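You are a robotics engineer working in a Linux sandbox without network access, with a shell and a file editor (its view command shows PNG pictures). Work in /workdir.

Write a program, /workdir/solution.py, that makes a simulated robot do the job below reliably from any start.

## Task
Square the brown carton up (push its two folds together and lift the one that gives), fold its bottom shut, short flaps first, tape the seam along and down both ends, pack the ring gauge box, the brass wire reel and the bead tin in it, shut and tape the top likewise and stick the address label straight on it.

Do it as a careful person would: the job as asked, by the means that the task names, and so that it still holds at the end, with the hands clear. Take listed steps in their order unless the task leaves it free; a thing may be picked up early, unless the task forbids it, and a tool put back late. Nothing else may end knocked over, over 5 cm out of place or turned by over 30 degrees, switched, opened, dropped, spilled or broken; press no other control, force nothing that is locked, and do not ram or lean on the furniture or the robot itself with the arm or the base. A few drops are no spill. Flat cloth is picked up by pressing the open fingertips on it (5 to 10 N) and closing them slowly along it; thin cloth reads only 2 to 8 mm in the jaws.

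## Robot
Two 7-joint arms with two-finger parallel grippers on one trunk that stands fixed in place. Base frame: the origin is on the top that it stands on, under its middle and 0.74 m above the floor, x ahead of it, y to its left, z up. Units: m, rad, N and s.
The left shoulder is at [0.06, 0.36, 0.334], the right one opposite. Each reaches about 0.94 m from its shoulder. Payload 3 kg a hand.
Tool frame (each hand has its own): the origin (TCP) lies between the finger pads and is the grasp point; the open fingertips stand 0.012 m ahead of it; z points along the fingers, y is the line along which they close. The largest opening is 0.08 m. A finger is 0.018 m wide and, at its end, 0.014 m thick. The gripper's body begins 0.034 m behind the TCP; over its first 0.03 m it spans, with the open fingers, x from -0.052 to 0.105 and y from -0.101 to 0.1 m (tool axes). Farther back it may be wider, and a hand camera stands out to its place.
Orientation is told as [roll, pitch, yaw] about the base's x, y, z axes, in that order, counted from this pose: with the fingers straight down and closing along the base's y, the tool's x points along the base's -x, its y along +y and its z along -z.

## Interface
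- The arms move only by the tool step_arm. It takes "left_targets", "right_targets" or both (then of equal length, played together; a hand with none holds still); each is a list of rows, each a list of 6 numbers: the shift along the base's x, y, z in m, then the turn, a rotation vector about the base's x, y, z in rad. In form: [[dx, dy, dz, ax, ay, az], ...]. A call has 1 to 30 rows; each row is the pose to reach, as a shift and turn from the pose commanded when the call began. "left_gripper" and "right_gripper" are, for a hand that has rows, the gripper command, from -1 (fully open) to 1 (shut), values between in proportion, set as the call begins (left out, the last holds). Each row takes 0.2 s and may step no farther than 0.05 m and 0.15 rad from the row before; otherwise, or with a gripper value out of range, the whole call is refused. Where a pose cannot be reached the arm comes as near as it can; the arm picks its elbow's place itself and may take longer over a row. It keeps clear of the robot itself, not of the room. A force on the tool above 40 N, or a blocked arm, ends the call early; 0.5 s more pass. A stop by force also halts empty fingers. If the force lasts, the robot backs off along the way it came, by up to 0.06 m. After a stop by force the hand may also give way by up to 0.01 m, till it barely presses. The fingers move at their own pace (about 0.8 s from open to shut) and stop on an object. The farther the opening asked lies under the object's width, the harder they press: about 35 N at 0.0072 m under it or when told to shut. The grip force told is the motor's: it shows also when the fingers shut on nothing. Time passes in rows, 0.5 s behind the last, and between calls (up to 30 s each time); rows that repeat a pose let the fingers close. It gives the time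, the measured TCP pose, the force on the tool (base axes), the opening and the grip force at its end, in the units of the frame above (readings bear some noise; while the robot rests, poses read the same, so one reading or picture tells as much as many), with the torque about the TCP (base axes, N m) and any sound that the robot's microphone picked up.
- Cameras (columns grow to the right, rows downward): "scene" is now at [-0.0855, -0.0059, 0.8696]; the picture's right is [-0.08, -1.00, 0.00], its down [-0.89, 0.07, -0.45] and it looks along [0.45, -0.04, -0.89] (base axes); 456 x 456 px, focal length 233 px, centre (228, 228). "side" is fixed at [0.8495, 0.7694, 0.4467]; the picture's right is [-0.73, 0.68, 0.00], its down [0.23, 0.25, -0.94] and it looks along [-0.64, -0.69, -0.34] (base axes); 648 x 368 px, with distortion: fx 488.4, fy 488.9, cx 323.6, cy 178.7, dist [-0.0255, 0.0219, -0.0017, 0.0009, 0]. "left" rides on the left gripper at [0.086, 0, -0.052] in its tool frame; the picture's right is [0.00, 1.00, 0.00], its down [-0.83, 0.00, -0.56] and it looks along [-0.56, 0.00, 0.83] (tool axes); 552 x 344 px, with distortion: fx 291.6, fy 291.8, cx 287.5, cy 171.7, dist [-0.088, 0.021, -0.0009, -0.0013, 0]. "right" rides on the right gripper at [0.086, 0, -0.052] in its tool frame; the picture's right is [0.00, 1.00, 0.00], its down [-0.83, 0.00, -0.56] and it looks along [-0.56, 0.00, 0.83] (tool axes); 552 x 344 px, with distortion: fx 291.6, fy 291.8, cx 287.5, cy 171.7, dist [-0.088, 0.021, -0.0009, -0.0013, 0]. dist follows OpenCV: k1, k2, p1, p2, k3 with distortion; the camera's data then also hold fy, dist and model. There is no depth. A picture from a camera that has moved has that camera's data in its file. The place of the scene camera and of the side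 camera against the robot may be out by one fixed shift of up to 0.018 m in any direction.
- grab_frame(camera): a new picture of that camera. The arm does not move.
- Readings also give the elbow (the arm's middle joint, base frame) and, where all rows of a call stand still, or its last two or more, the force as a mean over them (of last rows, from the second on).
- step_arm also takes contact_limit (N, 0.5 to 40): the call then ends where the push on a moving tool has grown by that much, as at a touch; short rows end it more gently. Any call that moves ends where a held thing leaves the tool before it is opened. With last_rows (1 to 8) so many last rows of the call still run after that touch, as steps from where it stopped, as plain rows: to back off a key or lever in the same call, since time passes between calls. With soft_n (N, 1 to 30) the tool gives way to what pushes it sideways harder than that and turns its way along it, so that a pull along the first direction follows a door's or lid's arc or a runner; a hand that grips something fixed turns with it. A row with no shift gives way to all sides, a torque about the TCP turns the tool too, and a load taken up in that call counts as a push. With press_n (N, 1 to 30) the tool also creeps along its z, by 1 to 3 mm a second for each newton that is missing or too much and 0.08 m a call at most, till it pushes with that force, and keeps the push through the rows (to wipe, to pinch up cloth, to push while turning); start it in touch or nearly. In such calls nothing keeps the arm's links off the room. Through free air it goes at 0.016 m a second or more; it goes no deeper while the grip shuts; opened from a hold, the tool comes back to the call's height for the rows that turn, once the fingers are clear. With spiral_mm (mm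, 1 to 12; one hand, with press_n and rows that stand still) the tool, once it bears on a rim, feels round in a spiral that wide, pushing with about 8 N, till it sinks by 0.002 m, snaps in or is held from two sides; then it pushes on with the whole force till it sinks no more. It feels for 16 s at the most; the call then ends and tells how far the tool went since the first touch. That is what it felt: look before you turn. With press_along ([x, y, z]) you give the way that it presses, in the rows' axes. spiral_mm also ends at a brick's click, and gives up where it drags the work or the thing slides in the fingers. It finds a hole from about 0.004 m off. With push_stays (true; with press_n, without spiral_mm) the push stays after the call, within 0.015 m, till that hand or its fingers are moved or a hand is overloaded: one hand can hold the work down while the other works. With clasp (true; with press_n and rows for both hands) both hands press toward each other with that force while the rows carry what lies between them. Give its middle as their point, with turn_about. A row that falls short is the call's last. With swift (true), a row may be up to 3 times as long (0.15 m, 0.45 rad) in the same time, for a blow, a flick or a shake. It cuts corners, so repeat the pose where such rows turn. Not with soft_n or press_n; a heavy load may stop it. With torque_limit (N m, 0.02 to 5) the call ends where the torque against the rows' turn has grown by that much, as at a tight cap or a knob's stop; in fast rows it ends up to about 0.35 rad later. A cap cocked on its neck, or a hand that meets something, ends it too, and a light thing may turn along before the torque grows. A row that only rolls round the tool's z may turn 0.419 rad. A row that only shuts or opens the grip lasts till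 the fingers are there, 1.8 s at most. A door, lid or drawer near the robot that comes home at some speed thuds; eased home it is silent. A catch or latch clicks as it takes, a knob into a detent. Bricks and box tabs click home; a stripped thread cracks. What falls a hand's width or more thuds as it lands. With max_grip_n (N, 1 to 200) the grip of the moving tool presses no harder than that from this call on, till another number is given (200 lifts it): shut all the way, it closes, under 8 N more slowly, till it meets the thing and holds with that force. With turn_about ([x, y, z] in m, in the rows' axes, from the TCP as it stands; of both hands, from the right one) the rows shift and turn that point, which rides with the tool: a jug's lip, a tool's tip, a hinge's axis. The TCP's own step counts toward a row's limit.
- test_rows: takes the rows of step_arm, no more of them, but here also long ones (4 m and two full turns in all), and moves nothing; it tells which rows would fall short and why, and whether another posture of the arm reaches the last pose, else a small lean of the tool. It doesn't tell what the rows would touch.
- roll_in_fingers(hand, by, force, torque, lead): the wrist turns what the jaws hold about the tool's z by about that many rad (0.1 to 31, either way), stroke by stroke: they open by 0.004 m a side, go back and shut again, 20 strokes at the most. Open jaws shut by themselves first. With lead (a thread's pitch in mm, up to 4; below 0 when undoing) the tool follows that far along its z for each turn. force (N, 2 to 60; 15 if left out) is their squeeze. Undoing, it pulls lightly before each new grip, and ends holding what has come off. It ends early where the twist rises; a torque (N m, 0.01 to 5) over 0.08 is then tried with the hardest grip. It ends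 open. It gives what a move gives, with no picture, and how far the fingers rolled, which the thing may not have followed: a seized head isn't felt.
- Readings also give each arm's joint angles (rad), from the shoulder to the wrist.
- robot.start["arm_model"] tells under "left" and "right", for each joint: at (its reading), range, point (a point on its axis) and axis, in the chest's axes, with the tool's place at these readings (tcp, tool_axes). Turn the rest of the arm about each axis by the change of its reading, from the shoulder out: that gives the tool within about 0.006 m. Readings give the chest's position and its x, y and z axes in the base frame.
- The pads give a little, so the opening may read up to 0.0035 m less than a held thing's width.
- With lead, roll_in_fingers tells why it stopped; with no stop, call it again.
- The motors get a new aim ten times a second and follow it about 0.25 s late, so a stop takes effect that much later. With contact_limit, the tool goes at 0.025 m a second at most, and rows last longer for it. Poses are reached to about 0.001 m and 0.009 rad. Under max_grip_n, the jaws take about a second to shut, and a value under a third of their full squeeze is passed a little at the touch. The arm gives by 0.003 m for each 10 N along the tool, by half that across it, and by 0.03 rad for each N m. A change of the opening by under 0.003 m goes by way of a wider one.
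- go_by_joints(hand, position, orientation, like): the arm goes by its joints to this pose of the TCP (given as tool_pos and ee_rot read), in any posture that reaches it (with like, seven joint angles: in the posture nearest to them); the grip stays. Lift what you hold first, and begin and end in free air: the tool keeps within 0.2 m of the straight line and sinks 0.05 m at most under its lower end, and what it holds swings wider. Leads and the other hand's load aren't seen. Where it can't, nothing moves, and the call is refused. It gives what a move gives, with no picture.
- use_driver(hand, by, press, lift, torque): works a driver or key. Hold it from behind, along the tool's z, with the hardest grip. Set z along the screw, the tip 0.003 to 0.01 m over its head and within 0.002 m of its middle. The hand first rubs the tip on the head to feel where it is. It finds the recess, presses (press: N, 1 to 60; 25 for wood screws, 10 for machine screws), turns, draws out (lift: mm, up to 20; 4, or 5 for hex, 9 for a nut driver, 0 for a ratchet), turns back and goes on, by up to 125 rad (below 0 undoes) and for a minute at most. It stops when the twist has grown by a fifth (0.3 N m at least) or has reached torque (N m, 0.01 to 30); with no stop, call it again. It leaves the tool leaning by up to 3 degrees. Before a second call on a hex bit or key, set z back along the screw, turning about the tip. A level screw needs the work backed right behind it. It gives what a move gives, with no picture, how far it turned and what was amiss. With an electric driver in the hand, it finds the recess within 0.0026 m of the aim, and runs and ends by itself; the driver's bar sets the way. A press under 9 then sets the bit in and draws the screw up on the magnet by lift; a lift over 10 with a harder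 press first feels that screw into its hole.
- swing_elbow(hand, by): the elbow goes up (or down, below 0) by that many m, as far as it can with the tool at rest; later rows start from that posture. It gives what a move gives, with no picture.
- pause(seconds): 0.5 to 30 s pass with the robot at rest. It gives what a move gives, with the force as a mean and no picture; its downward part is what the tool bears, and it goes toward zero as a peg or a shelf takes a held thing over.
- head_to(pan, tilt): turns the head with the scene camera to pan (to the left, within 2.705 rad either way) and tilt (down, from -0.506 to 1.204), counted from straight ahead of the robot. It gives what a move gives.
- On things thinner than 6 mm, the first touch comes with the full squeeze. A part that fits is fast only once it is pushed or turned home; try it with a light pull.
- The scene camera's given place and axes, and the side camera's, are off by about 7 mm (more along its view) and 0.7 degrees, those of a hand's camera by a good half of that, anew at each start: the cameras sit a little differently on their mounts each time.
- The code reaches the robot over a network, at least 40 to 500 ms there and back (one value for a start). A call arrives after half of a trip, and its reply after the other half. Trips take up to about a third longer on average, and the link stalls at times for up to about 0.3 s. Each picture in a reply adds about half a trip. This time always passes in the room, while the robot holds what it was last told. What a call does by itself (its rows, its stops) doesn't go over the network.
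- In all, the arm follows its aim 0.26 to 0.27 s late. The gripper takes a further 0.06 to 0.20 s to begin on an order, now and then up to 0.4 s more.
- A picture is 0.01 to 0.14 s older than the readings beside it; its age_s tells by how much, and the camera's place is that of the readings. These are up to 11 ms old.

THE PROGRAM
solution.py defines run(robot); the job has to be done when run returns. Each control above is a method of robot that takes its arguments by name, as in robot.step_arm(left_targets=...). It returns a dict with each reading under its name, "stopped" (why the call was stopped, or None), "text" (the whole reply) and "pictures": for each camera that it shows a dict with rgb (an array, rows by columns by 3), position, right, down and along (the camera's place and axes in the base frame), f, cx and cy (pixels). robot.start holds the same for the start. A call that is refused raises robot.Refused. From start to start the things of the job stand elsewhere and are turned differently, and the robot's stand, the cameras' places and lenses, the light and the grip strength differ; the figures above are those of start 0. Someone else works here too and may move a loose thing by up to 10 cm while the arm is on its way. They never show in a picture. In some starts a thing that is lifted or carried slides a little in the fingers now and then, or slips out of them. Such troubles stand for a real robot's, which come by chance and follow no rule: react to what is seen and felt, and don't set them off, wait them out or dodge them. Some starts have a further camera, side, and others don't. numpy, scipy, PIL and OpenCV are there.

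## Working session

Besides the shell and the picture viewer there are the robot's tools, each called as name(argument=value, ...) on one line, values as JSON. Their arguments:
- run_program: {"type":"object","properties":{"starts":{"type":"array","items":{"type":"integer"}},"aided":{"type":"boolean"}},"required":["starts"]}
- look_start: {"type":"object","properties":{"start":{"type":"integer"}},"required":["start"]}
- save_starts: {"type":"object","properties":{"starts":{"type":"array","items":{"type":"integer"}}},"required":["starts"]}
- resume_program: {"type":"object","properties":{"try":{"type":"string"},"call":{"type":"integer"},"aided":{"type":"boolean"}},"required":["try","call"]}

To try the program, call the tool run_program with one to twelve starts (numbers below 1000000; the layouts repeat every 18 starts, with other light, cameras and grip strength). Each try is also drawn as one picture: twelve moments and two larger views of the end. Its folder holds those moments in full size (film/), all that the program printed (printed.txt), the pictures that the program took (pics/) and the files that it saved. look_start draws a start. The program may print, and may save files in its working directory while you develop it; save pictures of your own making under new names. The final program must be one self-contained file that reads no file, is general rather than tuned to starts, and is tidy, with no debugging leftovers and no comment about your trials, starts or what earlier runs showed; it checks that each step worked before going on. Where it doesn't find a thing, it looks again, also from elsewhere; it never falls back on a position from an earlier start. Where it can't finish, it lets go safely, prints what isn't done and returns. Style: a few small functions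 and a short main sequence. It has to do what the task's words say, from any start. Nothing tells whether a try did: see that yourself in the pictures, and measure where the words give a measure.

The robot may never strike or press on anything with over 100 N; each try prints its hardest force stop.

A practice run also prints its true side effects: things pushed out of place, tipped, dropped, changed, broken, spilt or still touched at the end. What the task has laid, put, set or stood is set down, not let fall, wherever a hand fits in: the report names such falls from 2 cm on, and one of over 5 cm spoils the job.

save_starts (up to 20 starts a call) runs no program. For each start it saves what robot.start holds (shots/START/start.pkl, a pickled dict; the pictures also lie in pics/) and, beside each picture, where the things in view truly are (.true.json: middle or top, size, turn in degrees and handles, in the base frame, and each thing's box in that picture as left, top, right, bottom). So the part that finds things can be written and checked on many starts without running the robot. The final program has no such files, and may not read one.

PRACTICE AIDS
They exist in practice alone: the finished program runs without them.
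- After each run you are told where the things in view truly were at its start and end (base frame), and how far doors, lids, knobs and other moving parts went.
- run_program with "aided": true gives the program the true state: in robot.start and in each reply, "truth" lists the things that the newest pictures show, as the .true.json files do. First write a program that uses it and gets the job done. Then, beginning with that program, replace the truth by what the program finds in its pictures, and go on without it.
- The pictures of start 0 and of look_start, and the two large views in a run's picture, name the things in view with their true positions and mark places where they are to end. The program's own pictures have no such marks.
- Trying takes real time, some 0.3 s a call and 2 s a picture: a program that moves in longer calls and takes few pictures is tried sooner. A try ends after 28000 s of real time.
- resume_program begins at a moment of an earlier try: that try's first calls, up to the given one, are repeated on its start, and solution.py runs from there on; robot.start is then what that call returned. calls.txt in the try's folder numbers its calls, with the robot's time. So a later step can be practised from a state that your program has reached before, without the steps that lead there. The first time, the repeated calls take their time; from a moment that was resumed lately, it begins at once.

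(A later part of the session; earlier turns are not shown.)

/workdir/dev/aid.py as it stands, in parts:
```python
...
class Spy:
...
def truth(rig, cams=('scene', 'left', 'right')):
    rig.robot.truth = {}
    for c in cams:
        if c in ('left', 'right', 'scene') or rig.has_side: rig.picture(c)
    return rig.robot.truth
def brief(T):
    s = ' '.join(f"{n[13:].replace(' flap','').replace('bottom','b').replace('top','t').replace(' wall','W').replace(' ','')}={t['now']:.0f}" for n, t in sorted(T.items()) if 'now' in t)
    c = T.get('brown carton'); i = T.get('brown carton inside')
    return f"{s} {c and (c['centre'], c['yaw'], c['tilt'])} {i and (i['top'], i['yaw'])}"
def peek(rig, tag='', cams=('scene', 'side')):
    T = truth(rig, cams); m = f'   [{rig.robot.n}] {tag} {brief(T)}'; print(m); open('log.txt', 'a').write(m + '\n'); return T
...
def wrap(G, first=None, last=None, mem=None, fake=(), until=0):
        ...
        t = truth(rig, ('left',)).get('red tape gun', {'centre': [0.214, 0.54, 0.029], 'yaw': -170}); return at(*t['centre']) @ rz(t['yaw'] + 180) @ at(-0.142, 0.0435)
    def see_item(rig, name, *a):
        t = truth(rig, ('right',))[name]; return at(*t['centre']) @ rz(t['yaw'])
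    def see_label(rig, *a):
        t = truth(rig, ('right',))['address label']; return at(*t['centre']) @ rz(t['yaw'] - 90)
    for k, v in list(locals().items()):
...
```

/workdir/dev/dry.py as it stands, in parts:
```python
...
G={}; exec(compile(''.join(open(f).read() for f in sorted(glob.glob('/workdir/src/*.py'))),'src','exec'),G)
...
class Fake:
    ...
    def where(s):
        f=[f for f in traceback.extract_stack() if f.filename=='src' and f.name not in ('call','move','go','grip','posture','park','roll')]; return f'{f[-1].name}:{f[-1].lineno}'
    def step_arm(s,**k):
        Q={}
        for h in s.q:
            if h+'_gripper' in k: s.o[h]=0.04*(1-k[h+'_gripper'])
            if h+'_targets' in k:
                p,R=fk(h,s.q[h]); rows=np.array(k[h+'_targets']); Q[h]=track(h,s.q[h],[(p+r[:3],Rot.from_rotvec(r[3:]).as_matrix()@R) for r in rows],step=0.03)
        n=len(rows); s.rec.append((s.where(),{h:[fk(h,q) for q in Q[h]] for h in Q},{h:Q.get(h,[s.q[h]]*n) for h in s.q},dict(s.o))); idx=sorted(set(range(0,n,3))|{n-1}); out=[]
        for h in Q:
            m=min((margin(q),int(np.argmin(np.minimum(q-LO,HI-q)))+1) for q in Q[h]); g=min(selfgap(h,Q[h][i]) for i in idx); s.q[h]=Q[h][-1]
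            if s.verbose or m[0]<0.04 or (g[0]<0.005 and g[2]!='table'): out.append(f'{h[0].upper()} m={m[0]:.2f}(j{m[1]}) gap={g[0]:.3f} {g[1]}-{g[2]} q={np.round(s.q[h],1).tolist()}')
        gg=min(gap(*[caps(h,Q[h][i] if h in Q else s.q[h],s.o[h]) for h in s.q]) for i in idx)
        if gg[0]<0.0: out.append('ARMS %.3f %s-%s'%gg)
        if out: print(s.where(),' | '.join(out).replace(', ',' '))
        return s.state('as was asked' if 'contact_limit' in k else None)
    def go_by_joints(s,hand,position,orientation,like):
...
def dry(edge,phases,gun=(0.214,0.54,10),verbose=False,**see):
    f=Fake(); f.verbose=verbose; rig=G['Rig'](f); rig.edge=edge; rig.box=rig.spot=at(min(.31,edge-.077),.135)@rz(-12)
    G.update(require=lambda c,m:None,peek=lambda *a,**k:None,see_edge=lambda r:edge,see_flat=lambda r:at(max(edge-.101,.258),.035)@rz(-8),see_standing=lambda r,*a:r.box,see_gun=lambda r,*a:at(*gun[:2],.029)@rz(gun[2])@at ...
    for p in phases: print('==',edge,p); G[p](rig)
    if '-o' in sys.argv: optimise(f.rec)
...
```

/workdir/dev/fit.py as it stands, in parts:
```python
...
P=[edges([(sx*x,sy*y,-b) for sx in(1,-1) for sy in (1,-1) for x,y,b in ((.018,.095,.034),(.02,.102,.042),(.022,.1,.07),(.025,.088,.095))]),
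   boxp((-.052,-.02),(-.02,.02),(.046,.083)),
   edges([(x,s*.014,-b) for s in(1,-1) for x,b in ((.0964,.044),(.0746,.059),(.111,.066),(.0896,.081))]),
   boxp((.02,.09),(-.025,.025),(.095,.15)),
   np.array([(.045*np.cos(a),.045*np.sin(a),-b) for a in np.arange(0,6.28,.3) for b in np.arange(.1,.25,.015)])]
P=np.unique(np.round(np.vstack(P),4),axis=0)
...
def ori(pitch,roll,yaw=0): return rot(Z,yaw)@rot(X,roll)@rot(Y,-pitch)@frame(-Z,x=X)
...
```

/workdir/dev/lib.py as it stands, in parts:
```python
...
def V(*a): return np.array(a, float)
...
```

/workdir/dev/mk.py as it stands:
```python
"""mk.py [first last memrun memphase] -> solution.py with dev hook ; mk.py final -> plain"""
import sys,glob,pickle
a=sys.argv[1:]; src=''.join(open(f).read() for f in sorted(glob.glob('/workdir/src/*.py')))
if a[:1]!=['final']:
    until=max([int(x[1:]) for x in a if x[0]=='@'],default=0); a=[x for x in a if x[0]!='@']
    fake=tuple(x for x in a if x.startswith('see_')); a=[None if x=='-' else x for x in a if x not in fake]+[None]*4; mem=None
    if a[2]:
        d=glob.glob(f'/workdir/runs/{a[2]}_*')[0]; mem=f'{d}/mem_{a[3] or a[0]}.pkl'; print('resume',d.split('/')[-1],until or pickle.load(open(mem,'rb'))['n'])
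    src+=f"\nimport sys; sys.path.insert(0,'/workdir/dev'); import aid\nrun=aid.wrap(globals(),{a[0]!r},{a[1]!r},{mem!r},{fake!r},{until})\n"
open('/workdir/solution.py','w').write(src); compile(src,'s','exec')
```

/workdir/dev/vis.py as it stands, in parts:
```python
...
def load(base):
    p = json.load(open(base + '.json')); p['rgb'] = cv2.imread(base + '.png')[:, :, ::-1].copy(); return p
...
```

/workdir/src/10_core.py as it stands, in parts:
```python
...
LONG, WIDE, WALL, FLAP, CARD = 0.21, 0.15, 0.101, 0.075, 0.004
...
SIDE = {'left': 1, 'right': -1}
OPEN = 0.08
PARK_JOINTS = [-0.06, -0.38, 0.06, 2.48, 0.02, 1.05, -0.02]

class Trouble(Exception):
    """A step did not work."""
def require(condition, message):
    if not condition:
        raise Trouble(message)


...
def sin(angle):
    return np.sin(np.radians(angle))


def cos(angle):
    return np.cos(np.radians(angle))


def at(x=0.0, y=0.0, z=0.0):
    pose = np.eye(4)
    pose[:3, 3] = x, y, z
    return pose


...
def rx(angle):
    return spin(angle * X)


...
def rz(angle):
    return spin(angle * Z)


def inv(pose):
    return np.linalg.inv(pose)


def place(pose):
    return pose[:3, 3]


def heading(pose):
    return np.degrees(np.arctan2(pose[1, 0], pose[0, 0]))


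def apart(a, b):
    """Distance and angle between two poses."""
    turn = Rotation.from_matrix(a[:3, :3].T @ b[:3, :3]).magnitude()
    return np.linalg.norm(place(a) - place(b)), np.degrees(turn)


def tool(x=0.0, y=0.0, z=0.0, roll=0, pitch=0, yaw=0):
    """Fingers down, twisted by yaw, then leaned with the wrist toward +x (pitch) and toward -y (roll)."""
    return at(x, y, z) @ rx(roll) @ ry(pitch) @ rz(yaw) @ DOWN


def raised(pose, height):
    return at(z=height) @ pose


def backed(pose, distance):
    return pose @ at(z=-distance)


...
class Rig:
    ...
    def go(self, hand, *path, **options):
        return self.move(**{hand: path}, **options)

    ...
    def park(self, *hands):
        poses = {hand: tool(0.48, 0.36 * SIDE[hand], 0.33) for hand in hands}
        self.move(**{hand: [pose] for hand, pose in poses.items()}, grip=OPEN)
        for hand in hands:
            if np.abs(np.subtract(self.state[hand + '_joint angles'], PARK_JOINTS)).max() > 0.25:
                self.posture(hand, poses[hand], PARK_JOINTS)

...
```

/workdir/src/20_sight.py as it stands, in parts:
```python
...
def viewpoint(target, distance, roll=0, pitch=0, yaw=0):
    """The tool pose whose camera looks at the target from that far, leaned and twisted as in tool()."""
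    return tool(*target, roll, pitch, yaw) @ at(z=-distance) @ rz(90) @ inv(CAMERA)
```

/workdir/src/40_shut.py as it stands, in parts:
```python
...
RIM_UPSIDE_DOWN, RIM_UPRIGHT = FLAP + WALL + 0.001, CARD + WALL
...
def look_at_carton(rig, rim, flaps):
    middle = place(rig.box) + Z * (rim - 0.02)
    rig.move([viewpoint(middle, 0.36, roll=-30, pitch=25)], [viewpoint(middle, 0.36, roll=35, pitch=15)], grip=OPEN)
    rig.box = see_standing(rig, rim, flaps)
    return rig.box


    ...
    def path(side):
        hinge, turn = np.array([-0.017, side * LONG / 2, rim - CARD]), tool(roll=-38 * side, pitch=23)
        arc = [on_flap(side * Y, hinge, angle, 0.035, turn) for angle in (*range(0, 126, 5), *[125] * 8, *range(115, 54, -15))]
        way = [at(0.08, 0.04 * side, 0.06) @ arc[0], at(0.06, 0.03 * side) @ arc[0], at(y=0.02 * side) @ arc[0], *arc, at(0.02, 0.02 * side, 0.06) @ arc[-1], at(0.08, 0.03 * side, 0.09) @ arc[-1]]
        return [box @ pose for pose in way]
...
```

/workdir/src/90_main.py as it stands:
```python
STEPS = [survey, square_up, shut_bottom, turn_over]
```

View /tmp/m.png

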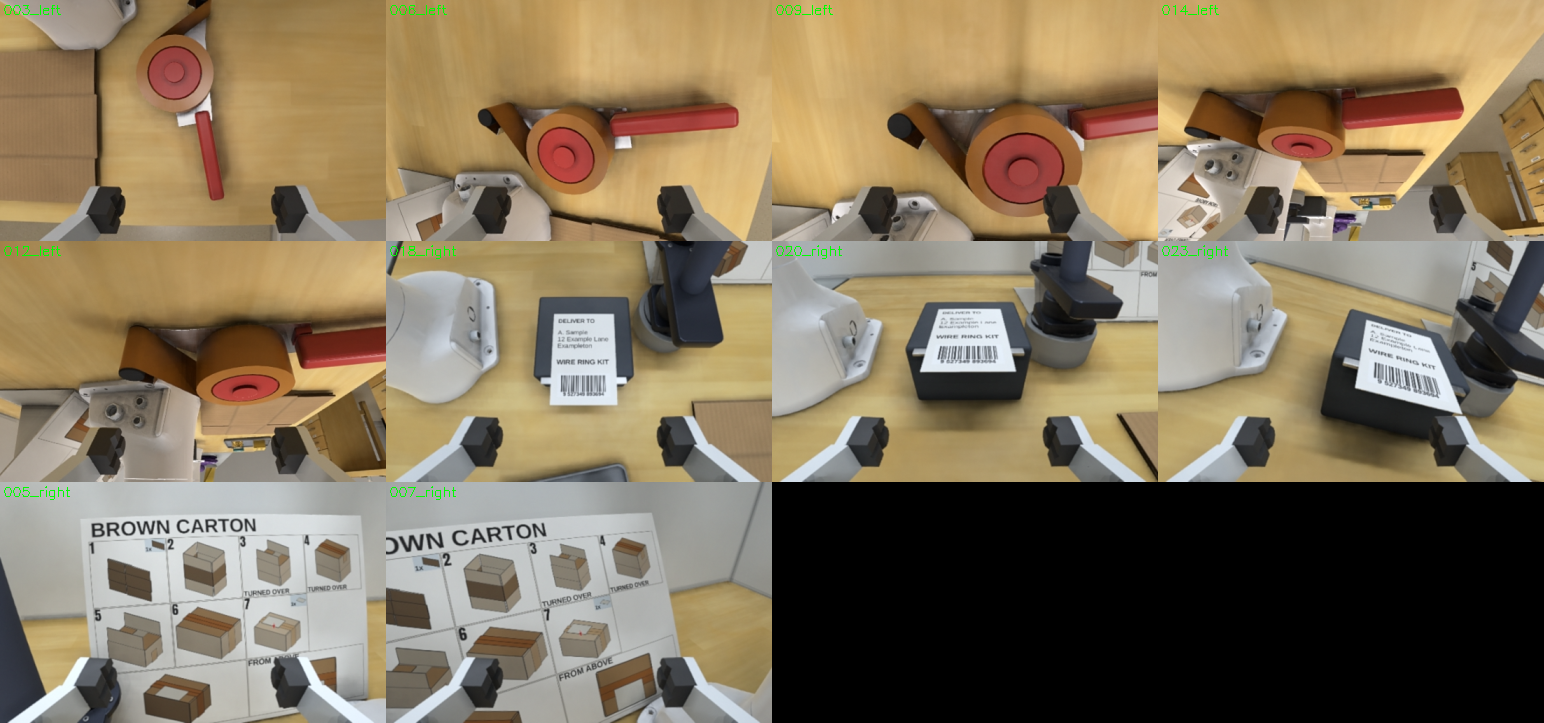

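```bash
cd /workdir; cat > /tmp/a.py <<'E'
import pickle,cv2,numpy as np
o=[]
for f,(x,y,w) in [('runs/004_start0/pics/007_right.png',(240,170,174)),('runs/004_start0/pics/005_right.png',(170,170,174)),('runs/003_start0/pics/020_right.png',(170,70,200))]:
    o.append(cv2.resize(cv2.imread(f)[y:y+w,x:x+w],(520,520),interpolation=cv2.INTER_CUBIC))
cv2.imwrite('/tmp/m.png',np.hstack(o))
E
python /tmp/a.py
```

```text
(no output)
```

View /tmp/m.png

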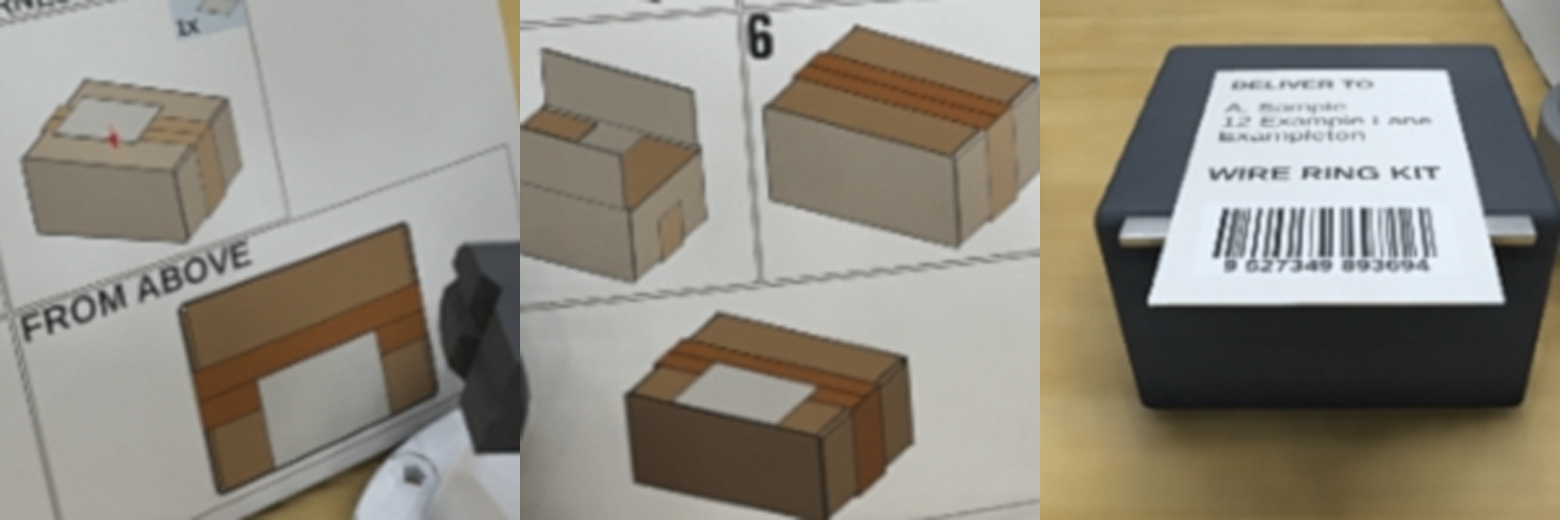

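```bash
cd /workdir; cat > /tmp/a.py <<'E'
import sys; sys.path.insert(0,'/workdir/dev')
from fit import *
def parts(p,R,fl):
    W=p+P@R.T; o=[]
    for (ax,s,h,rim),a in zip(((0,1,.075,.105),(0,-1,.075,.105),(1,1,.105,.101),(1,-1,.105,.101)),np.radians(fl)):
        u=s*W[:,ax]-h; v=W[:,2]-rim; t=u*np.sin(a)+v*np.cos(a); n=v*np.sin(a)-u*np.cos(a)
        d=np.where((v<0)&(t<0)|((v<0)&(u<0)),-u,np.where(t<0,np.hypot(u,v),np.where(t<0.075,n,np.hypot(t-.075,n))))
        o.append(d.min())
    return np.round(np.r_[o,W[:,2].min()]*1000).astype(int)
fl=(75,0,0,0)
for x,pi,z in ((0.04,22,0.041),(0.035,20,0.043),(0.04,20,0.041)):
  for ro in (0,10,15,20,25,30):
    for piv in (0.05,0.058):
        p=V(x,piv*sd(ro),z); print(x,pi,z,'roll',ro,'piv',piv,parts(p,ori(pi,ro,0),fl),end=' | ')
    print()
E
python /tmp/a.py
```

```text
Traceback (most recent call last):
  File "/tmp/a.py", line 14, in <module>
    p=V(x,piv*sd(ro),z); print(x,pi,z,'roll',ro,'piv',piv,parts(p,ori(pi,ro,0),fl),end=' | ')
              ^^
NameError: name 'sd' is not defined. Did you mean: 'id'?
```

```bash
cd /workdir; sed -i 's/sd(ro)/np.sin(np.radians(ro))/' /tmp/a.py; python /tmp/a.py
```

```text
0.04 22 0.041 roll 0 piv 0.05 [ 3 11  3  3 64] | 0.04 22 0.041 roll 0 piv 0.058 [ 3 11  3  3 64] | 
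0.04 22 0.041 roll 10 piv 0.05 [-1  9  1  3 49] | 0.04 22 0.041 roll 10 piv 0.058 [-1  9  0  4 49] | 
0.04 22 0.041 roll 15 piv 0.05 [-3  8  2  2 40] | 0.04 22 0.041 roll 15 piv 0.058 [-3  8  0  4 40] | 
0.04 22 0.041 roll 20 piv 0.05 [-6  8  3  3 32] | 0.04 22 0.041 roll 20 piv 0.058 [-6  8  0  6 32] | 
0.04 22 0.041 roll 25 piv 0.05 [-10   4   5   5  23] | 0.04 22 0.041 roll 25 piv 0.058 [-10   4   1   8  23] | 
0.04 22 0.041 roll 30 piv 0.05 [-14   3   7   2  15] | 0.04 22 0.041 roll 30 piv 0.058 [-14   3   3   5  15] | 
0.035 20 0.043 roll 0 piv 0.05 [ 3 13  3  3 68] | 0.035 20 0.043 roll 0 piv 0.058 [ 3 13  3  3 68] | 
0.035 20 0.043 roll 10 piv 0.05 [-1 12  2  2 52] | 0.035 20 0.043 roll 10 piv 0.058 [-1 12  0  4 52] | 
0.035 20 0.043 roll 15 piv 0.05 [-3 10  2  2 43] | 0.035 20 0.043 roll 15 piv 0.058 [-3 10  0  4 43] | 
0.035 20 0.043 roll 20 piv 0.05 [-6  8  3  3 35] | 0.035 20 0.043 roll 20 piv 0.058 [-6  8  0  6 35] | 
0.035 20 0.043 roll 25 piv 0.05 [-10   8   5   5  26] | 0.035 20 0.043 roll 25 piv 0.058 [-10   8   2   8  26] | 
0.035 20 0.043 roll 30 piv 0.05 [-14   3   8   1  18] | 0.035 20 0.043 roll 30 piv 0.058 [-14   3   4   5  18] | 
0.04 20 0.041 roll 0 piv 0.05 [-1 17  3  3 66] | 0.04 20 0.041 roll 0 piv 0.058 [-1 17  3  3 66] | 
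0.04 20 0.041 roll 10 piv 0.05 [-4 15  2  2 50] | 0.04 20 0.041 roll 10 piv 0.058 [-4 15  0  4 50] | 
0.04 20 0.041 roll 15 piv 0.05 [-6 14  2  2 41] | 0.04 20 0.041 roll 15 piv 0.058 [-6 14  0  4 41] | 
0.04 20 0.041 roll 20 piv 0.05 [-9 13  3  3 33] | 0.04 20 0.041 roll 20 piv 0.058 [-9 13  0  6 33] | 
0.04 20 0.041 roll 25 piv 0.05 [-13  10   5   5  24] | 0.04 20 0.041 roll 25 piv 0.058 [-13  10   2   8  24] | 
0.04 20 0.041 roll 30 piv 0.05 [-17   8   8   1  16] | 0.04 20 0.041 roll 30 piv 0.058 [-17   8   4   5  16] | 
```

```bash
cd /workdir; cat > src/60_pack.py <<'E'
# ---------------------------------------------------------------- packing
# The hand just fits into the carton's middle, so each thing is set down there and then slid aside.

def clearance(pose, opening, obstacles):
    """How near the hand comes to boxes, each given by its frame and its size."""
    fingers = [(x, side * (opening / 2 + y), z) for x in (-0.009, 0.009) for side in (1, -1)
               for y, z in ((0, 0.012), (0.014, 0.012), (0.025, -0.01))]
    body = [(x, y, z) for x in (-0.025, 0.025) for y in np.linspace(-0.1, 0.1, 5) for z in (-0.034, -0.1)]
    points = np.c_[fingers + body + [(-0.053, 0, -0.046), (0.096, 0, -0.045), (0.11, 0, -0.066)], np.ones(35)]
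    return min(np.linalg.norm(np.maximum(np.abs(points @ (inv(frame) @ pose).T)[:, :3] - np.divide(size, 2), 0), axis=1).min()
               for frame, size in obstacles)


def elbow_room(hand, pose):
    """The distance of the arm's wrist from its shoulder; the arm cannot fold to less than 0.22."""
    away = place(backed(pose, 0.207)) - SHOULDER[hand]
    level = away * [1, 1, 0] - pose[:3, 2] * (away[:2] @ pose[:2, 2])
    return np.linalg.norm(away - 0.088 * level / np.linalg.norm(level))


def grip_on(rig, name):
    """The best way to take a thing: clear of its neighbours, within reach, and leaned as it will be set down."""
    item, (length, width, _) = rig.things[name], ITEMS[name]
    obstacles = [(frame, ITEMS[other]) for other, frame in rig.things.items() if other != name]
    obstacles += [(rig.box, (WIDE + 0.01, LONG + 0.01, 0.37)), (rig.label, (0.13, 0.11, 0.01))]
    turns = range(-90, 150, 15) if length == width else [(heading(item) + 90) % 180 - 90 + half for half in (0, 180)]
    grips = [(at(*place(item)[:2], 0.028) @ rz(turn) @ tool((width - length) * 0.3, pitch=pitch), turn, pitch)
             for turn in turns for pitch in (10, 23, 30, 38)]

    def merit(choice):
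        pose, turn, pitch = choice
        room = min(clearance(way, width + 0.016, obstacles) for way in (pose, backed(pose, 0.05)))
        return min(room, 0.012) + 0.3 * min(elbow_room('right', pose), 0.27) - abs(pitch - 23) / 5e3 - abs(turn - 60) / 5e4
    return max(grips, key=merit)[0]


def pick(rig, name):
    width = ITEMS[name][1]
    for _ in range(5):
        rig.go('right', viewpoint((0.26, -0.17, 0), 0.4, pitch=10), grip=OPEN)
        see_items(rig)
        grip = grip_on(rig, name)
        rig.go('right', raised(backed(grip, 0.08), 0.12), backed(grip, 0.08))
        before = rig.things[name]
        see_items(rig)
        if apart(before, rig.things[name])[0] > 0.015:
            continue
        grip = grip_on(rig, name)
        rig.go('right', backed(grip, 0.04), grip=width + 0.016)
        if rig.go('right', grip, step=0.004, contact_limit=5) and abs(rig.grip('right', 0) - width) < 0.006:
            rig.go('right', backed(grip, 0.04), raised(backed(grip, 0.04), 0.17))
            return
        rig.grip('right', width + 0.02)
        rig.go('right', backed(rig.pose('right'), 0.08))
    raise Trouble(f'the {name} is not in the fingers')


def inside(box, roll, height=0.0):
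    """The right hand down in the carton; rolling it swings the fingers toward one end."""
    return box @ at(0.04, 0.05 * sin(roll), 0.042 + 0.0003 * abs(roll) + height) @ rx(roll) @ rz(180) @ tool(pitch=23)


def stow(rig, name, side):
    """Sets the held thing down in the carton and slides it toward the left (1) or right (-1) end."""
    box = rig.box
    rig.go('right', inside(box, 0, 0.19), inside(box, 0, 0.12))
    require(rig.go('right', inside(box, 0, 0.025), step=0.005, contact_limit=6), 'the hand does not go into the carton')
    rig.go('right', inside(box, 16 * side, 0.012), swing=3)
    rig.go('right', inside(box, 16 * side), step=0.002, contact_limit=3)
    rig.grip('right', ITEMS[name][1] + 0.014)
    peek(rig, name, ('right',))
    rig.go('right', inside(box, 16 * side, 0.02), inside(box, 0, 0.02), step=0.01, swing=3)
    if side:
        rig.grip('right', 0)
        rig.go('right', inside(box, -24 * side, 0.015), swing=3)
        rig.go('right', inside(box, -24 * side), inside(box, -12 * side), inside(box, 0), step=0.002, swing=2, contact_limit=6)
        for opening in (0.02, 0.04, 0.06, OPEN):
            rig.go('right', None, grip=opening)
        peek(rig, 'spread', ('right',))
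    rig.go('right', inside(box, 0, 0.12), inside(box, 0, 0.19), step=0.02)
    del rig.things[name]


def pack(rig):
    rig.things = {}
    look_at_carton(rig, RIM_UPRIGHT, (75, 0))
    rig.label = see_label(rig)
    rig.park('left')
    for name, side in zip(ITEMS, (1, -1, 0)):
        pick(rig, name)
        stow(rig, name, side)
    rig.park('right')


E
python - <<'E'
p='src/10_core.py'; s=open(p).read()
s=s.replace("OPEN = 0.08\n","SHOULDER = {'left': np.array([0.06, 0.36, 0.334]), 'right': np.array([0.06, -0.36, 0.334])}\nITEMS = {'ring gauge box': (0.085, 0.045, 0.03), 'bead tin': (0.047, 0.047, 0.028), 'brass wire reel': (0.05, 0.05, 0.026)}\nOPEN = 0.08\n")
open(p,'w').write(s)
p='dev/aid.py'; s=open(p).read()
s=s.replace('''    def see_item(rig, name, *a):
        t = truth(rig, ('right',))[name]; return at(*t['centre']) @ rz(t['yaw'])
''','''    def see_items(rig, *a):
        T = truth(rig, ('right',))
        rig.things.update({n: at(*T[n]['centre']) @ rz(T[n]['yaw']) for n in G['ITEMS'] if n in T and np.hypot(*(np.array(T[n]['centre'][:2]) - rig.box[:2, 3])) > 0.11})
''')
s=s.replace("t = truth(rig, ('right',))['address label']","t = truth(rig, ('right', 'scene', 'left'))['address label']")
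s=s.replace("""    return f"{s} {c""","""    s += ''.join(f" {n.split()[-1]}{T[n]['centre']}/{T[n]['yaw']:.0f}/{T[n]['tilt']}".replace(', ', ',') for n in ('ring gauge box', 'bead tin', 'brass wire reel', 'address label') if n in T and T[n]['centre'][1] > -0.03)
    return f"{s} {c""")
open(p,'w').write(s)
E
echo "STEPS = [survey, square_up, shut_bottom, turn_over, pack, shut_top]" > src/90_main.py
cat > dev/drypack.py <<'E'
import json
from dry import *
def layout(k):
    T={}
    for f in glob.glob(f'/workdir/shots/{k}/pics/*.true.json'):
        d=json.load(open(f)); d=d if isinstance(d,list) else d.get('things',d)
        for t in d: T[t['name']]=t
    return T
EDGE={9: .42, 6: .39, 11: .37, 16: .375, 12: .34, 13: .31}
if __name__=='__main__':
  for k in map(int,sys.argv[1].split(',')):
    T=layout(k); fr=lambda n:at(*T[n]['centre'])@rz(T[n]['yaw']); print('LAYOUT',k)
    def see_items(r): 
        r.__dict__.setdefault('done',set()); 
        if not r.things and not r.done: r.things.update({n:fr(n) for n in G['ITEMS']}); r.done.add(1)
    dry(EDGE.get(k,.41),sys.argv[2].split(','),verbose='-v' in sys.argv,see_items=see_items,see_label=lambda r,*a:fr('address label')@rz(-90))
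E
sed -i "s/if h+'_gripper' in k: s.o\[h\]=0.04\*(1-k\[h+'_gripper'\])/if h+'_gripper' in k: s.o[h]=0.04*(1-k[h+'_gripper']) or (0.047 if s.where().startswith('pick') else 0)/; s/s.state('as was asked' if 'contact_limit' in k else None)/s.state('as was asked' if 'contact_limit' in k and s.where()[:4] not in ('pick','stow') else None)/" dev/dry.py
timeout 550 python dev/drypack.py 7,11,13,2,6 pack 2>&1 | cut -c1-200
```

```text
LAYOUT 7
== 0.41 pack
LAYOUT 11
== 0.37 pack
pick:603 R m=-0.01(j4) gap=0.035 hand-base q=[0.2 -0.7 0.2 3.0 0.6 1.4 0.6]
LAYOUT 13
== 0.31 pack
LAYOUT 2
== 0.41 pack
LAYOUT 6
== 0.39 pack
```

```bash
cd /workdir; timeout 500 python dev/dry.py 0.41,0.31 shut_top 2>&1 | cut -c1-200; python dev/mk.py pack shut_top 033 end
```

```text
== 0.41 shut_top
fold_long_flaps:387 R m=0.31(j4) gap=0.005 l6-pole q=[0.7 0.2 0.6 2.4 2.3 -0.1 -2.4]
hold_back_flap:459 R m=-0.70(j6) gap=0.061 l5b-pole q=[1.0 0.9 0.7 1.6 1.9 -1.3 -0.7] | ARMS -0.003 l2-l6
hold_back_flap:461 R m=-0.68(j6) gap=0.086 l5b-pole q=[1.0 0.9 0.7 1.6 1.9 -1.3 -0.7] | ARMS -0.003 l2-l6
tape_seam:444 ARMS -0.020 l2-l6
tape_seam:444 ARMS -0.026 l2-l6
tape_seam:446 ARMS -0.027 l2-l6
tape_seam:446 ARMS -0.015 l2-l6
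tape_seam:447 ARMS -0.004 l2-l6
tape_seam:449 ARMS -0.001 l2-l6
tape_seam:451 ARMS -0.020 l2-l6
tape_seam:452 ARMS -0.020 l2-l6
tape_seam:453 ARMS -0.026 l2-l6
shut_and_tape:471 R m=-0.74(j6) gap=0.086 l5b-pole q=[-0.2 0.3 1.4 2.3 2.7 -0.9 -1.5] | ARMS -0.029 l2-l6
return_gun:409 L m=0.01(j1) gap=0.091 cam-l5b q=[-2.8 -0.4 2.3 2.7 0.3 0.5 -0.7]
return_gun:410 L m=0.01(j1) gap=0.091 cam-l5b q=[-2.8 -0.4 2.3 2.7 0.3 0.5 -0.7]
shut_and_tape:473 R m=-0.73(j6) gap=0.077 hand-l5b q=[-1.2 0.7 1.6 2.0 2.4 -1.3 -2.4]
== 0.31 shut_top
fold_short_flaps:361 L m=0.01(j4) gap=0.046 l5b-l2 q=[0.2 -0.3 0.1 3.0 0.9 1.0 -0.7]
fold_short_flaps:361 L m=0.01(j4) gap=0.046 l5b-l2 q=[0.1 -0.3 0.0 2.8 0.6 1.3 -0.6]
fold_long_flaps:379 R m=0.02(j7) gap=0.089 box-l5b q=[0.5 0.4 0.8 2.3 -0.7 0.7 2.1]
fold_long_flaps:387 R m=0.18(j4) gap=-0.007 l6-pole q=[1.0 0.1 0.3 2.8 -0.0 -0.3 -0.1]
fetch_gun:401 L m=0.02(j4) gap=0.062 hand-base q=[-0.0 -0.0 -0.2 2.0 -0.1 1.6 -2.6]
hold_back_flap:459 R m=-0.07(j7) gap=0.034 l6-pole q=[-0.7 -0.5 2.2 2.3 -0.2 0.6 1.9]
shut_and_tape:471 R m=-0.12(j7) gap=0.053 l6-pole q=[-1.0 0.9 2.1 2.8 -0.9 1.1 2.1]
return_gun:407 L m=-0.03(j4) gap=0.046 l6-l2 q=[-2.9 -0.3 2.0 3.0 -0.3 0.3 -0.6]
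return_gun:409 L m=-0.18(j1) gap=0.052 l6-l2 q=[-3.0 -0.3 2.2 3.0 -0.2 0.2 -0.6]
return_gun:410 L m=-0.18(j1) gap=0.061 hand-base q=[-3.0 -0.3 2.2 3.0 -0.2 0.2 -0.6]
return_gun:411 L m=0.02(j4) gap=0.049 l6-l2 q=[-1.4 -0.7 0.8 2.8 0.1 1.1 -0.9]
resume 033_start7 138
```

resume_program(try="033_start7", call=138, aided=true)

```text
start 7: the program ran to its end; ended at 793 s after 146 calls; force stops 0; side effects: none; picture: runs/034_start7/film.png
truly, at the start (base frame, m): brown carton middle [0.254, 0.135, 0.002], turned 90.0 degrees; ring gauge box middle [0.279, -0.278, 0.019], turned -148.0 degrees; brown carton inside top [0.299, 0.135, 0.079], turned 90.0 degrees; brass wire reel middle [0.27, -0.184, 0.017], turned -148.0 degrees; bead tin middle [0.197, -0.229, 0.018], turned -148.0 degrees; address label middle [0.08, -0.13, 0.075], turned 90.0 degrees; brown carton front bottom flap middle [0.343, 0.135, 0.002], turned to 0.0 degrees (shut 90.0, open 0.0); brown carton left bottom flap middle [0.339, 0.105, 0.008], turned to 0.0 degrees (shut 90.0, open 0.0); brown carton back bottom flap middle [0.343, 0.285, 0.011], turned to 0.0 degrees (shut 90.0, open 0.0); brown carton left wall middle [0.254, 0.105, 0.008], turned to 2.0 degrees (shut 90.0, open 0.0)
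truly, at the end (base frame, m): brown carton middle [0.226, 0.138, 0.052], turned 84.0 degrees; address label middle [0.08, -0.13, 0.075], turned 90.0 degrees; brown carton right top flap middle [0.312, 0.201, 0.099], turned to 90.0 degrees (shut 90.0, open 0.0); brown carton right wall middle [0.315, 0.239, 0.052], turned to 87.5 degrees (shut 90.0, open 0.0); brown carton back top flap middle [0.342, 0.132, 0.103], turned to 90.2 degrees (shut 90.0, open 0.0); brown carton back wall middle [0.38, 0.127, 0.052], turned to 92.5 degrees (shut 90.0, open 0.0); brown carton front top flap middle [0.264, 0.134, 0.103], turned to 90.3 degrees (shut 90.0, open 0.0); picking tray middle [0.255, -0.24, 0.006], turned -148.0 degrees; brown carton left top flap middle [0.294, 0.065, 0.099], turned to 90.0 degrees (shut 90.0, open 0.0)
truly, parts that move: brown carton front bottom flap turns from 90 (shut) to 0 (open) degrees: 0 at the start, 0 to 90.3 on the way, 90 at the end; brown carton left bottom flap turns from 90 (shut) to 0 (open) degrees: 0 at the start, 0 to 91.7 on the way, 89.7 at the end; brown carton back bottom flap turns from 90 (shut) to 0 (open) degrees: 0 at the start, -0.6 to 90.3 on the way, 90 at the end; brown carton left wall turns from 90 (shut) to 0 (open) degrees: 2 at the start, 2 to 88 on the way, 87.5 at the end; brown carton right bottom flap turns from 90 (shut) to 0 (open) degrees: -0 at the start, -0 to 92.3 on the way, 89.7 at the end; brown carton right wall turns from 90 (shut) to 0 (open) degrees: 85.8 at the start, 85.8 to 88 on the way, 87.5 at the end; brown carton right top flap turns from 90 (shut) to 0 (open) degrees: -0 at the start, -2 to 90 on the way, 90 at the end; brown carton back wall turns from 90 (shut) to 0 (open) degrees: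 94.2 at the start, 92 to 94.2 on the way, 92.5 at the end
== pack at call 138
   [143] standing backb=90 backt=-77 backW=93 frontt=0 leftb=90 leftt=0 leftW=87 rightb=90 rightt=-0 rightW=87 ([0.234, 0.15, 0.052], 78.0, 90) ([0.31, 0.134, 0.008], 78.0)
   [161] ring gauge box backb=90 backt=-77 backW=93 frontb=90 frontt=0 leftb=90 leftW=87 rightb=90 rightt=-2 rightW=87 box[0.339,0.146,0.021]/-8/6 ([0.231, 0.142, 0.052], 79.0, 90) ([0.307, 0.128, 0.008], 79.0)
   [170] spread backb=90 backt=-77 backW=93 frontb=90 leftb=90 leftt=-5 leftW=87 rightb=90 rightt=-1 rightW=87 box[0.335,0.2,0.022]/26/0 ([0.23, 0.149, 0.052], 81.0, 90) ([0.306, 0.138, 0.008], 81.0)
   [187] bead tin backb=90 backt=-77 backW=93 frontb=90 frontt=0 leftb=90 leftt=-1 leftW=87 rightb=90 rightW=87 box[0.335,0.199,0.022]/26/0 tin[0.336,0.114,0.02]/22/7 ([0.23, 0.147, 0.052], 81.0, 90) ([0.305, 0.136, 0.008], 81.0)
   [196] spread backb=90 backt=-77 backW=93 frontb=90 frontt=0 leftb=90 leftW=87 rightb=90 rightt=-2 rightW=87 box[0.329,0.192,0.022]/27/0 tin[0.315,0.075,0.021]/7/0 ([0.225, 0.138, 0.052], 82.0, 90) ([0.301, 0.128, 0.008], 82.0)
   [212] brass wire reel backb=90 backt=-77 backW=93 frontb=90 leftb=90 leftt=-0 leftW=87 rightb=90 rightt=-2 rightW=87 box[0.329,0.194,0.022]/28/0 tin[0.314,0.075,0.021]/5/0 reel[0.349,0.129,0.017]/-43/0 ([0.225, 0.139, 0.052], 83.0, 90) ([0.301, 0.129, 0.008], 83.0)
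== shut_top at call 216
   [221] standing backb=90 backt=-77 backW=93 frontt=0 leftb=90 leftt=-0 leftW=87 rightb=90 rightt=-2 rightW=87 box[0.329,0.194,0.022]/28/0 tin[0.314,0.075,0.021]/5/0 reel[0.349,0.129,0.017]/-43/0 ([0.225, 0.139, 0.053], 83.0, 90) ([0.301, 0.129, 0.008], 83.0)
   [270] taped backt=90 frontb=90 frontt=90 leftb=90 leftt=90 leftW=88 rightb=90 rightt=90 rightW=88 box[0.329,0.194,0.022]/28/0 tin[0.316,0.076,0.021]/6/0 reel[0.352,0.131,0.017]/-43/0 ([0.226, 0.138, 0.052], 84.0, 90) ([0.303, 0.13, 0.008], 84.0)
== end at call 279
   [281] final backb=90 backt=90 backW=92 frontt=90 leftt=90 rightb=90 rightt=90 rightW=88 box[0.329,0.194,0.022]/28/0 tin[0.316,0.076,0.021]/6/0 reel[0.352,0.131,0.017]/-43/0 ([0.226, 0.138, 0.052], 84.0, 90) ([0.303, 0.13, 0.008], 84.0)
```

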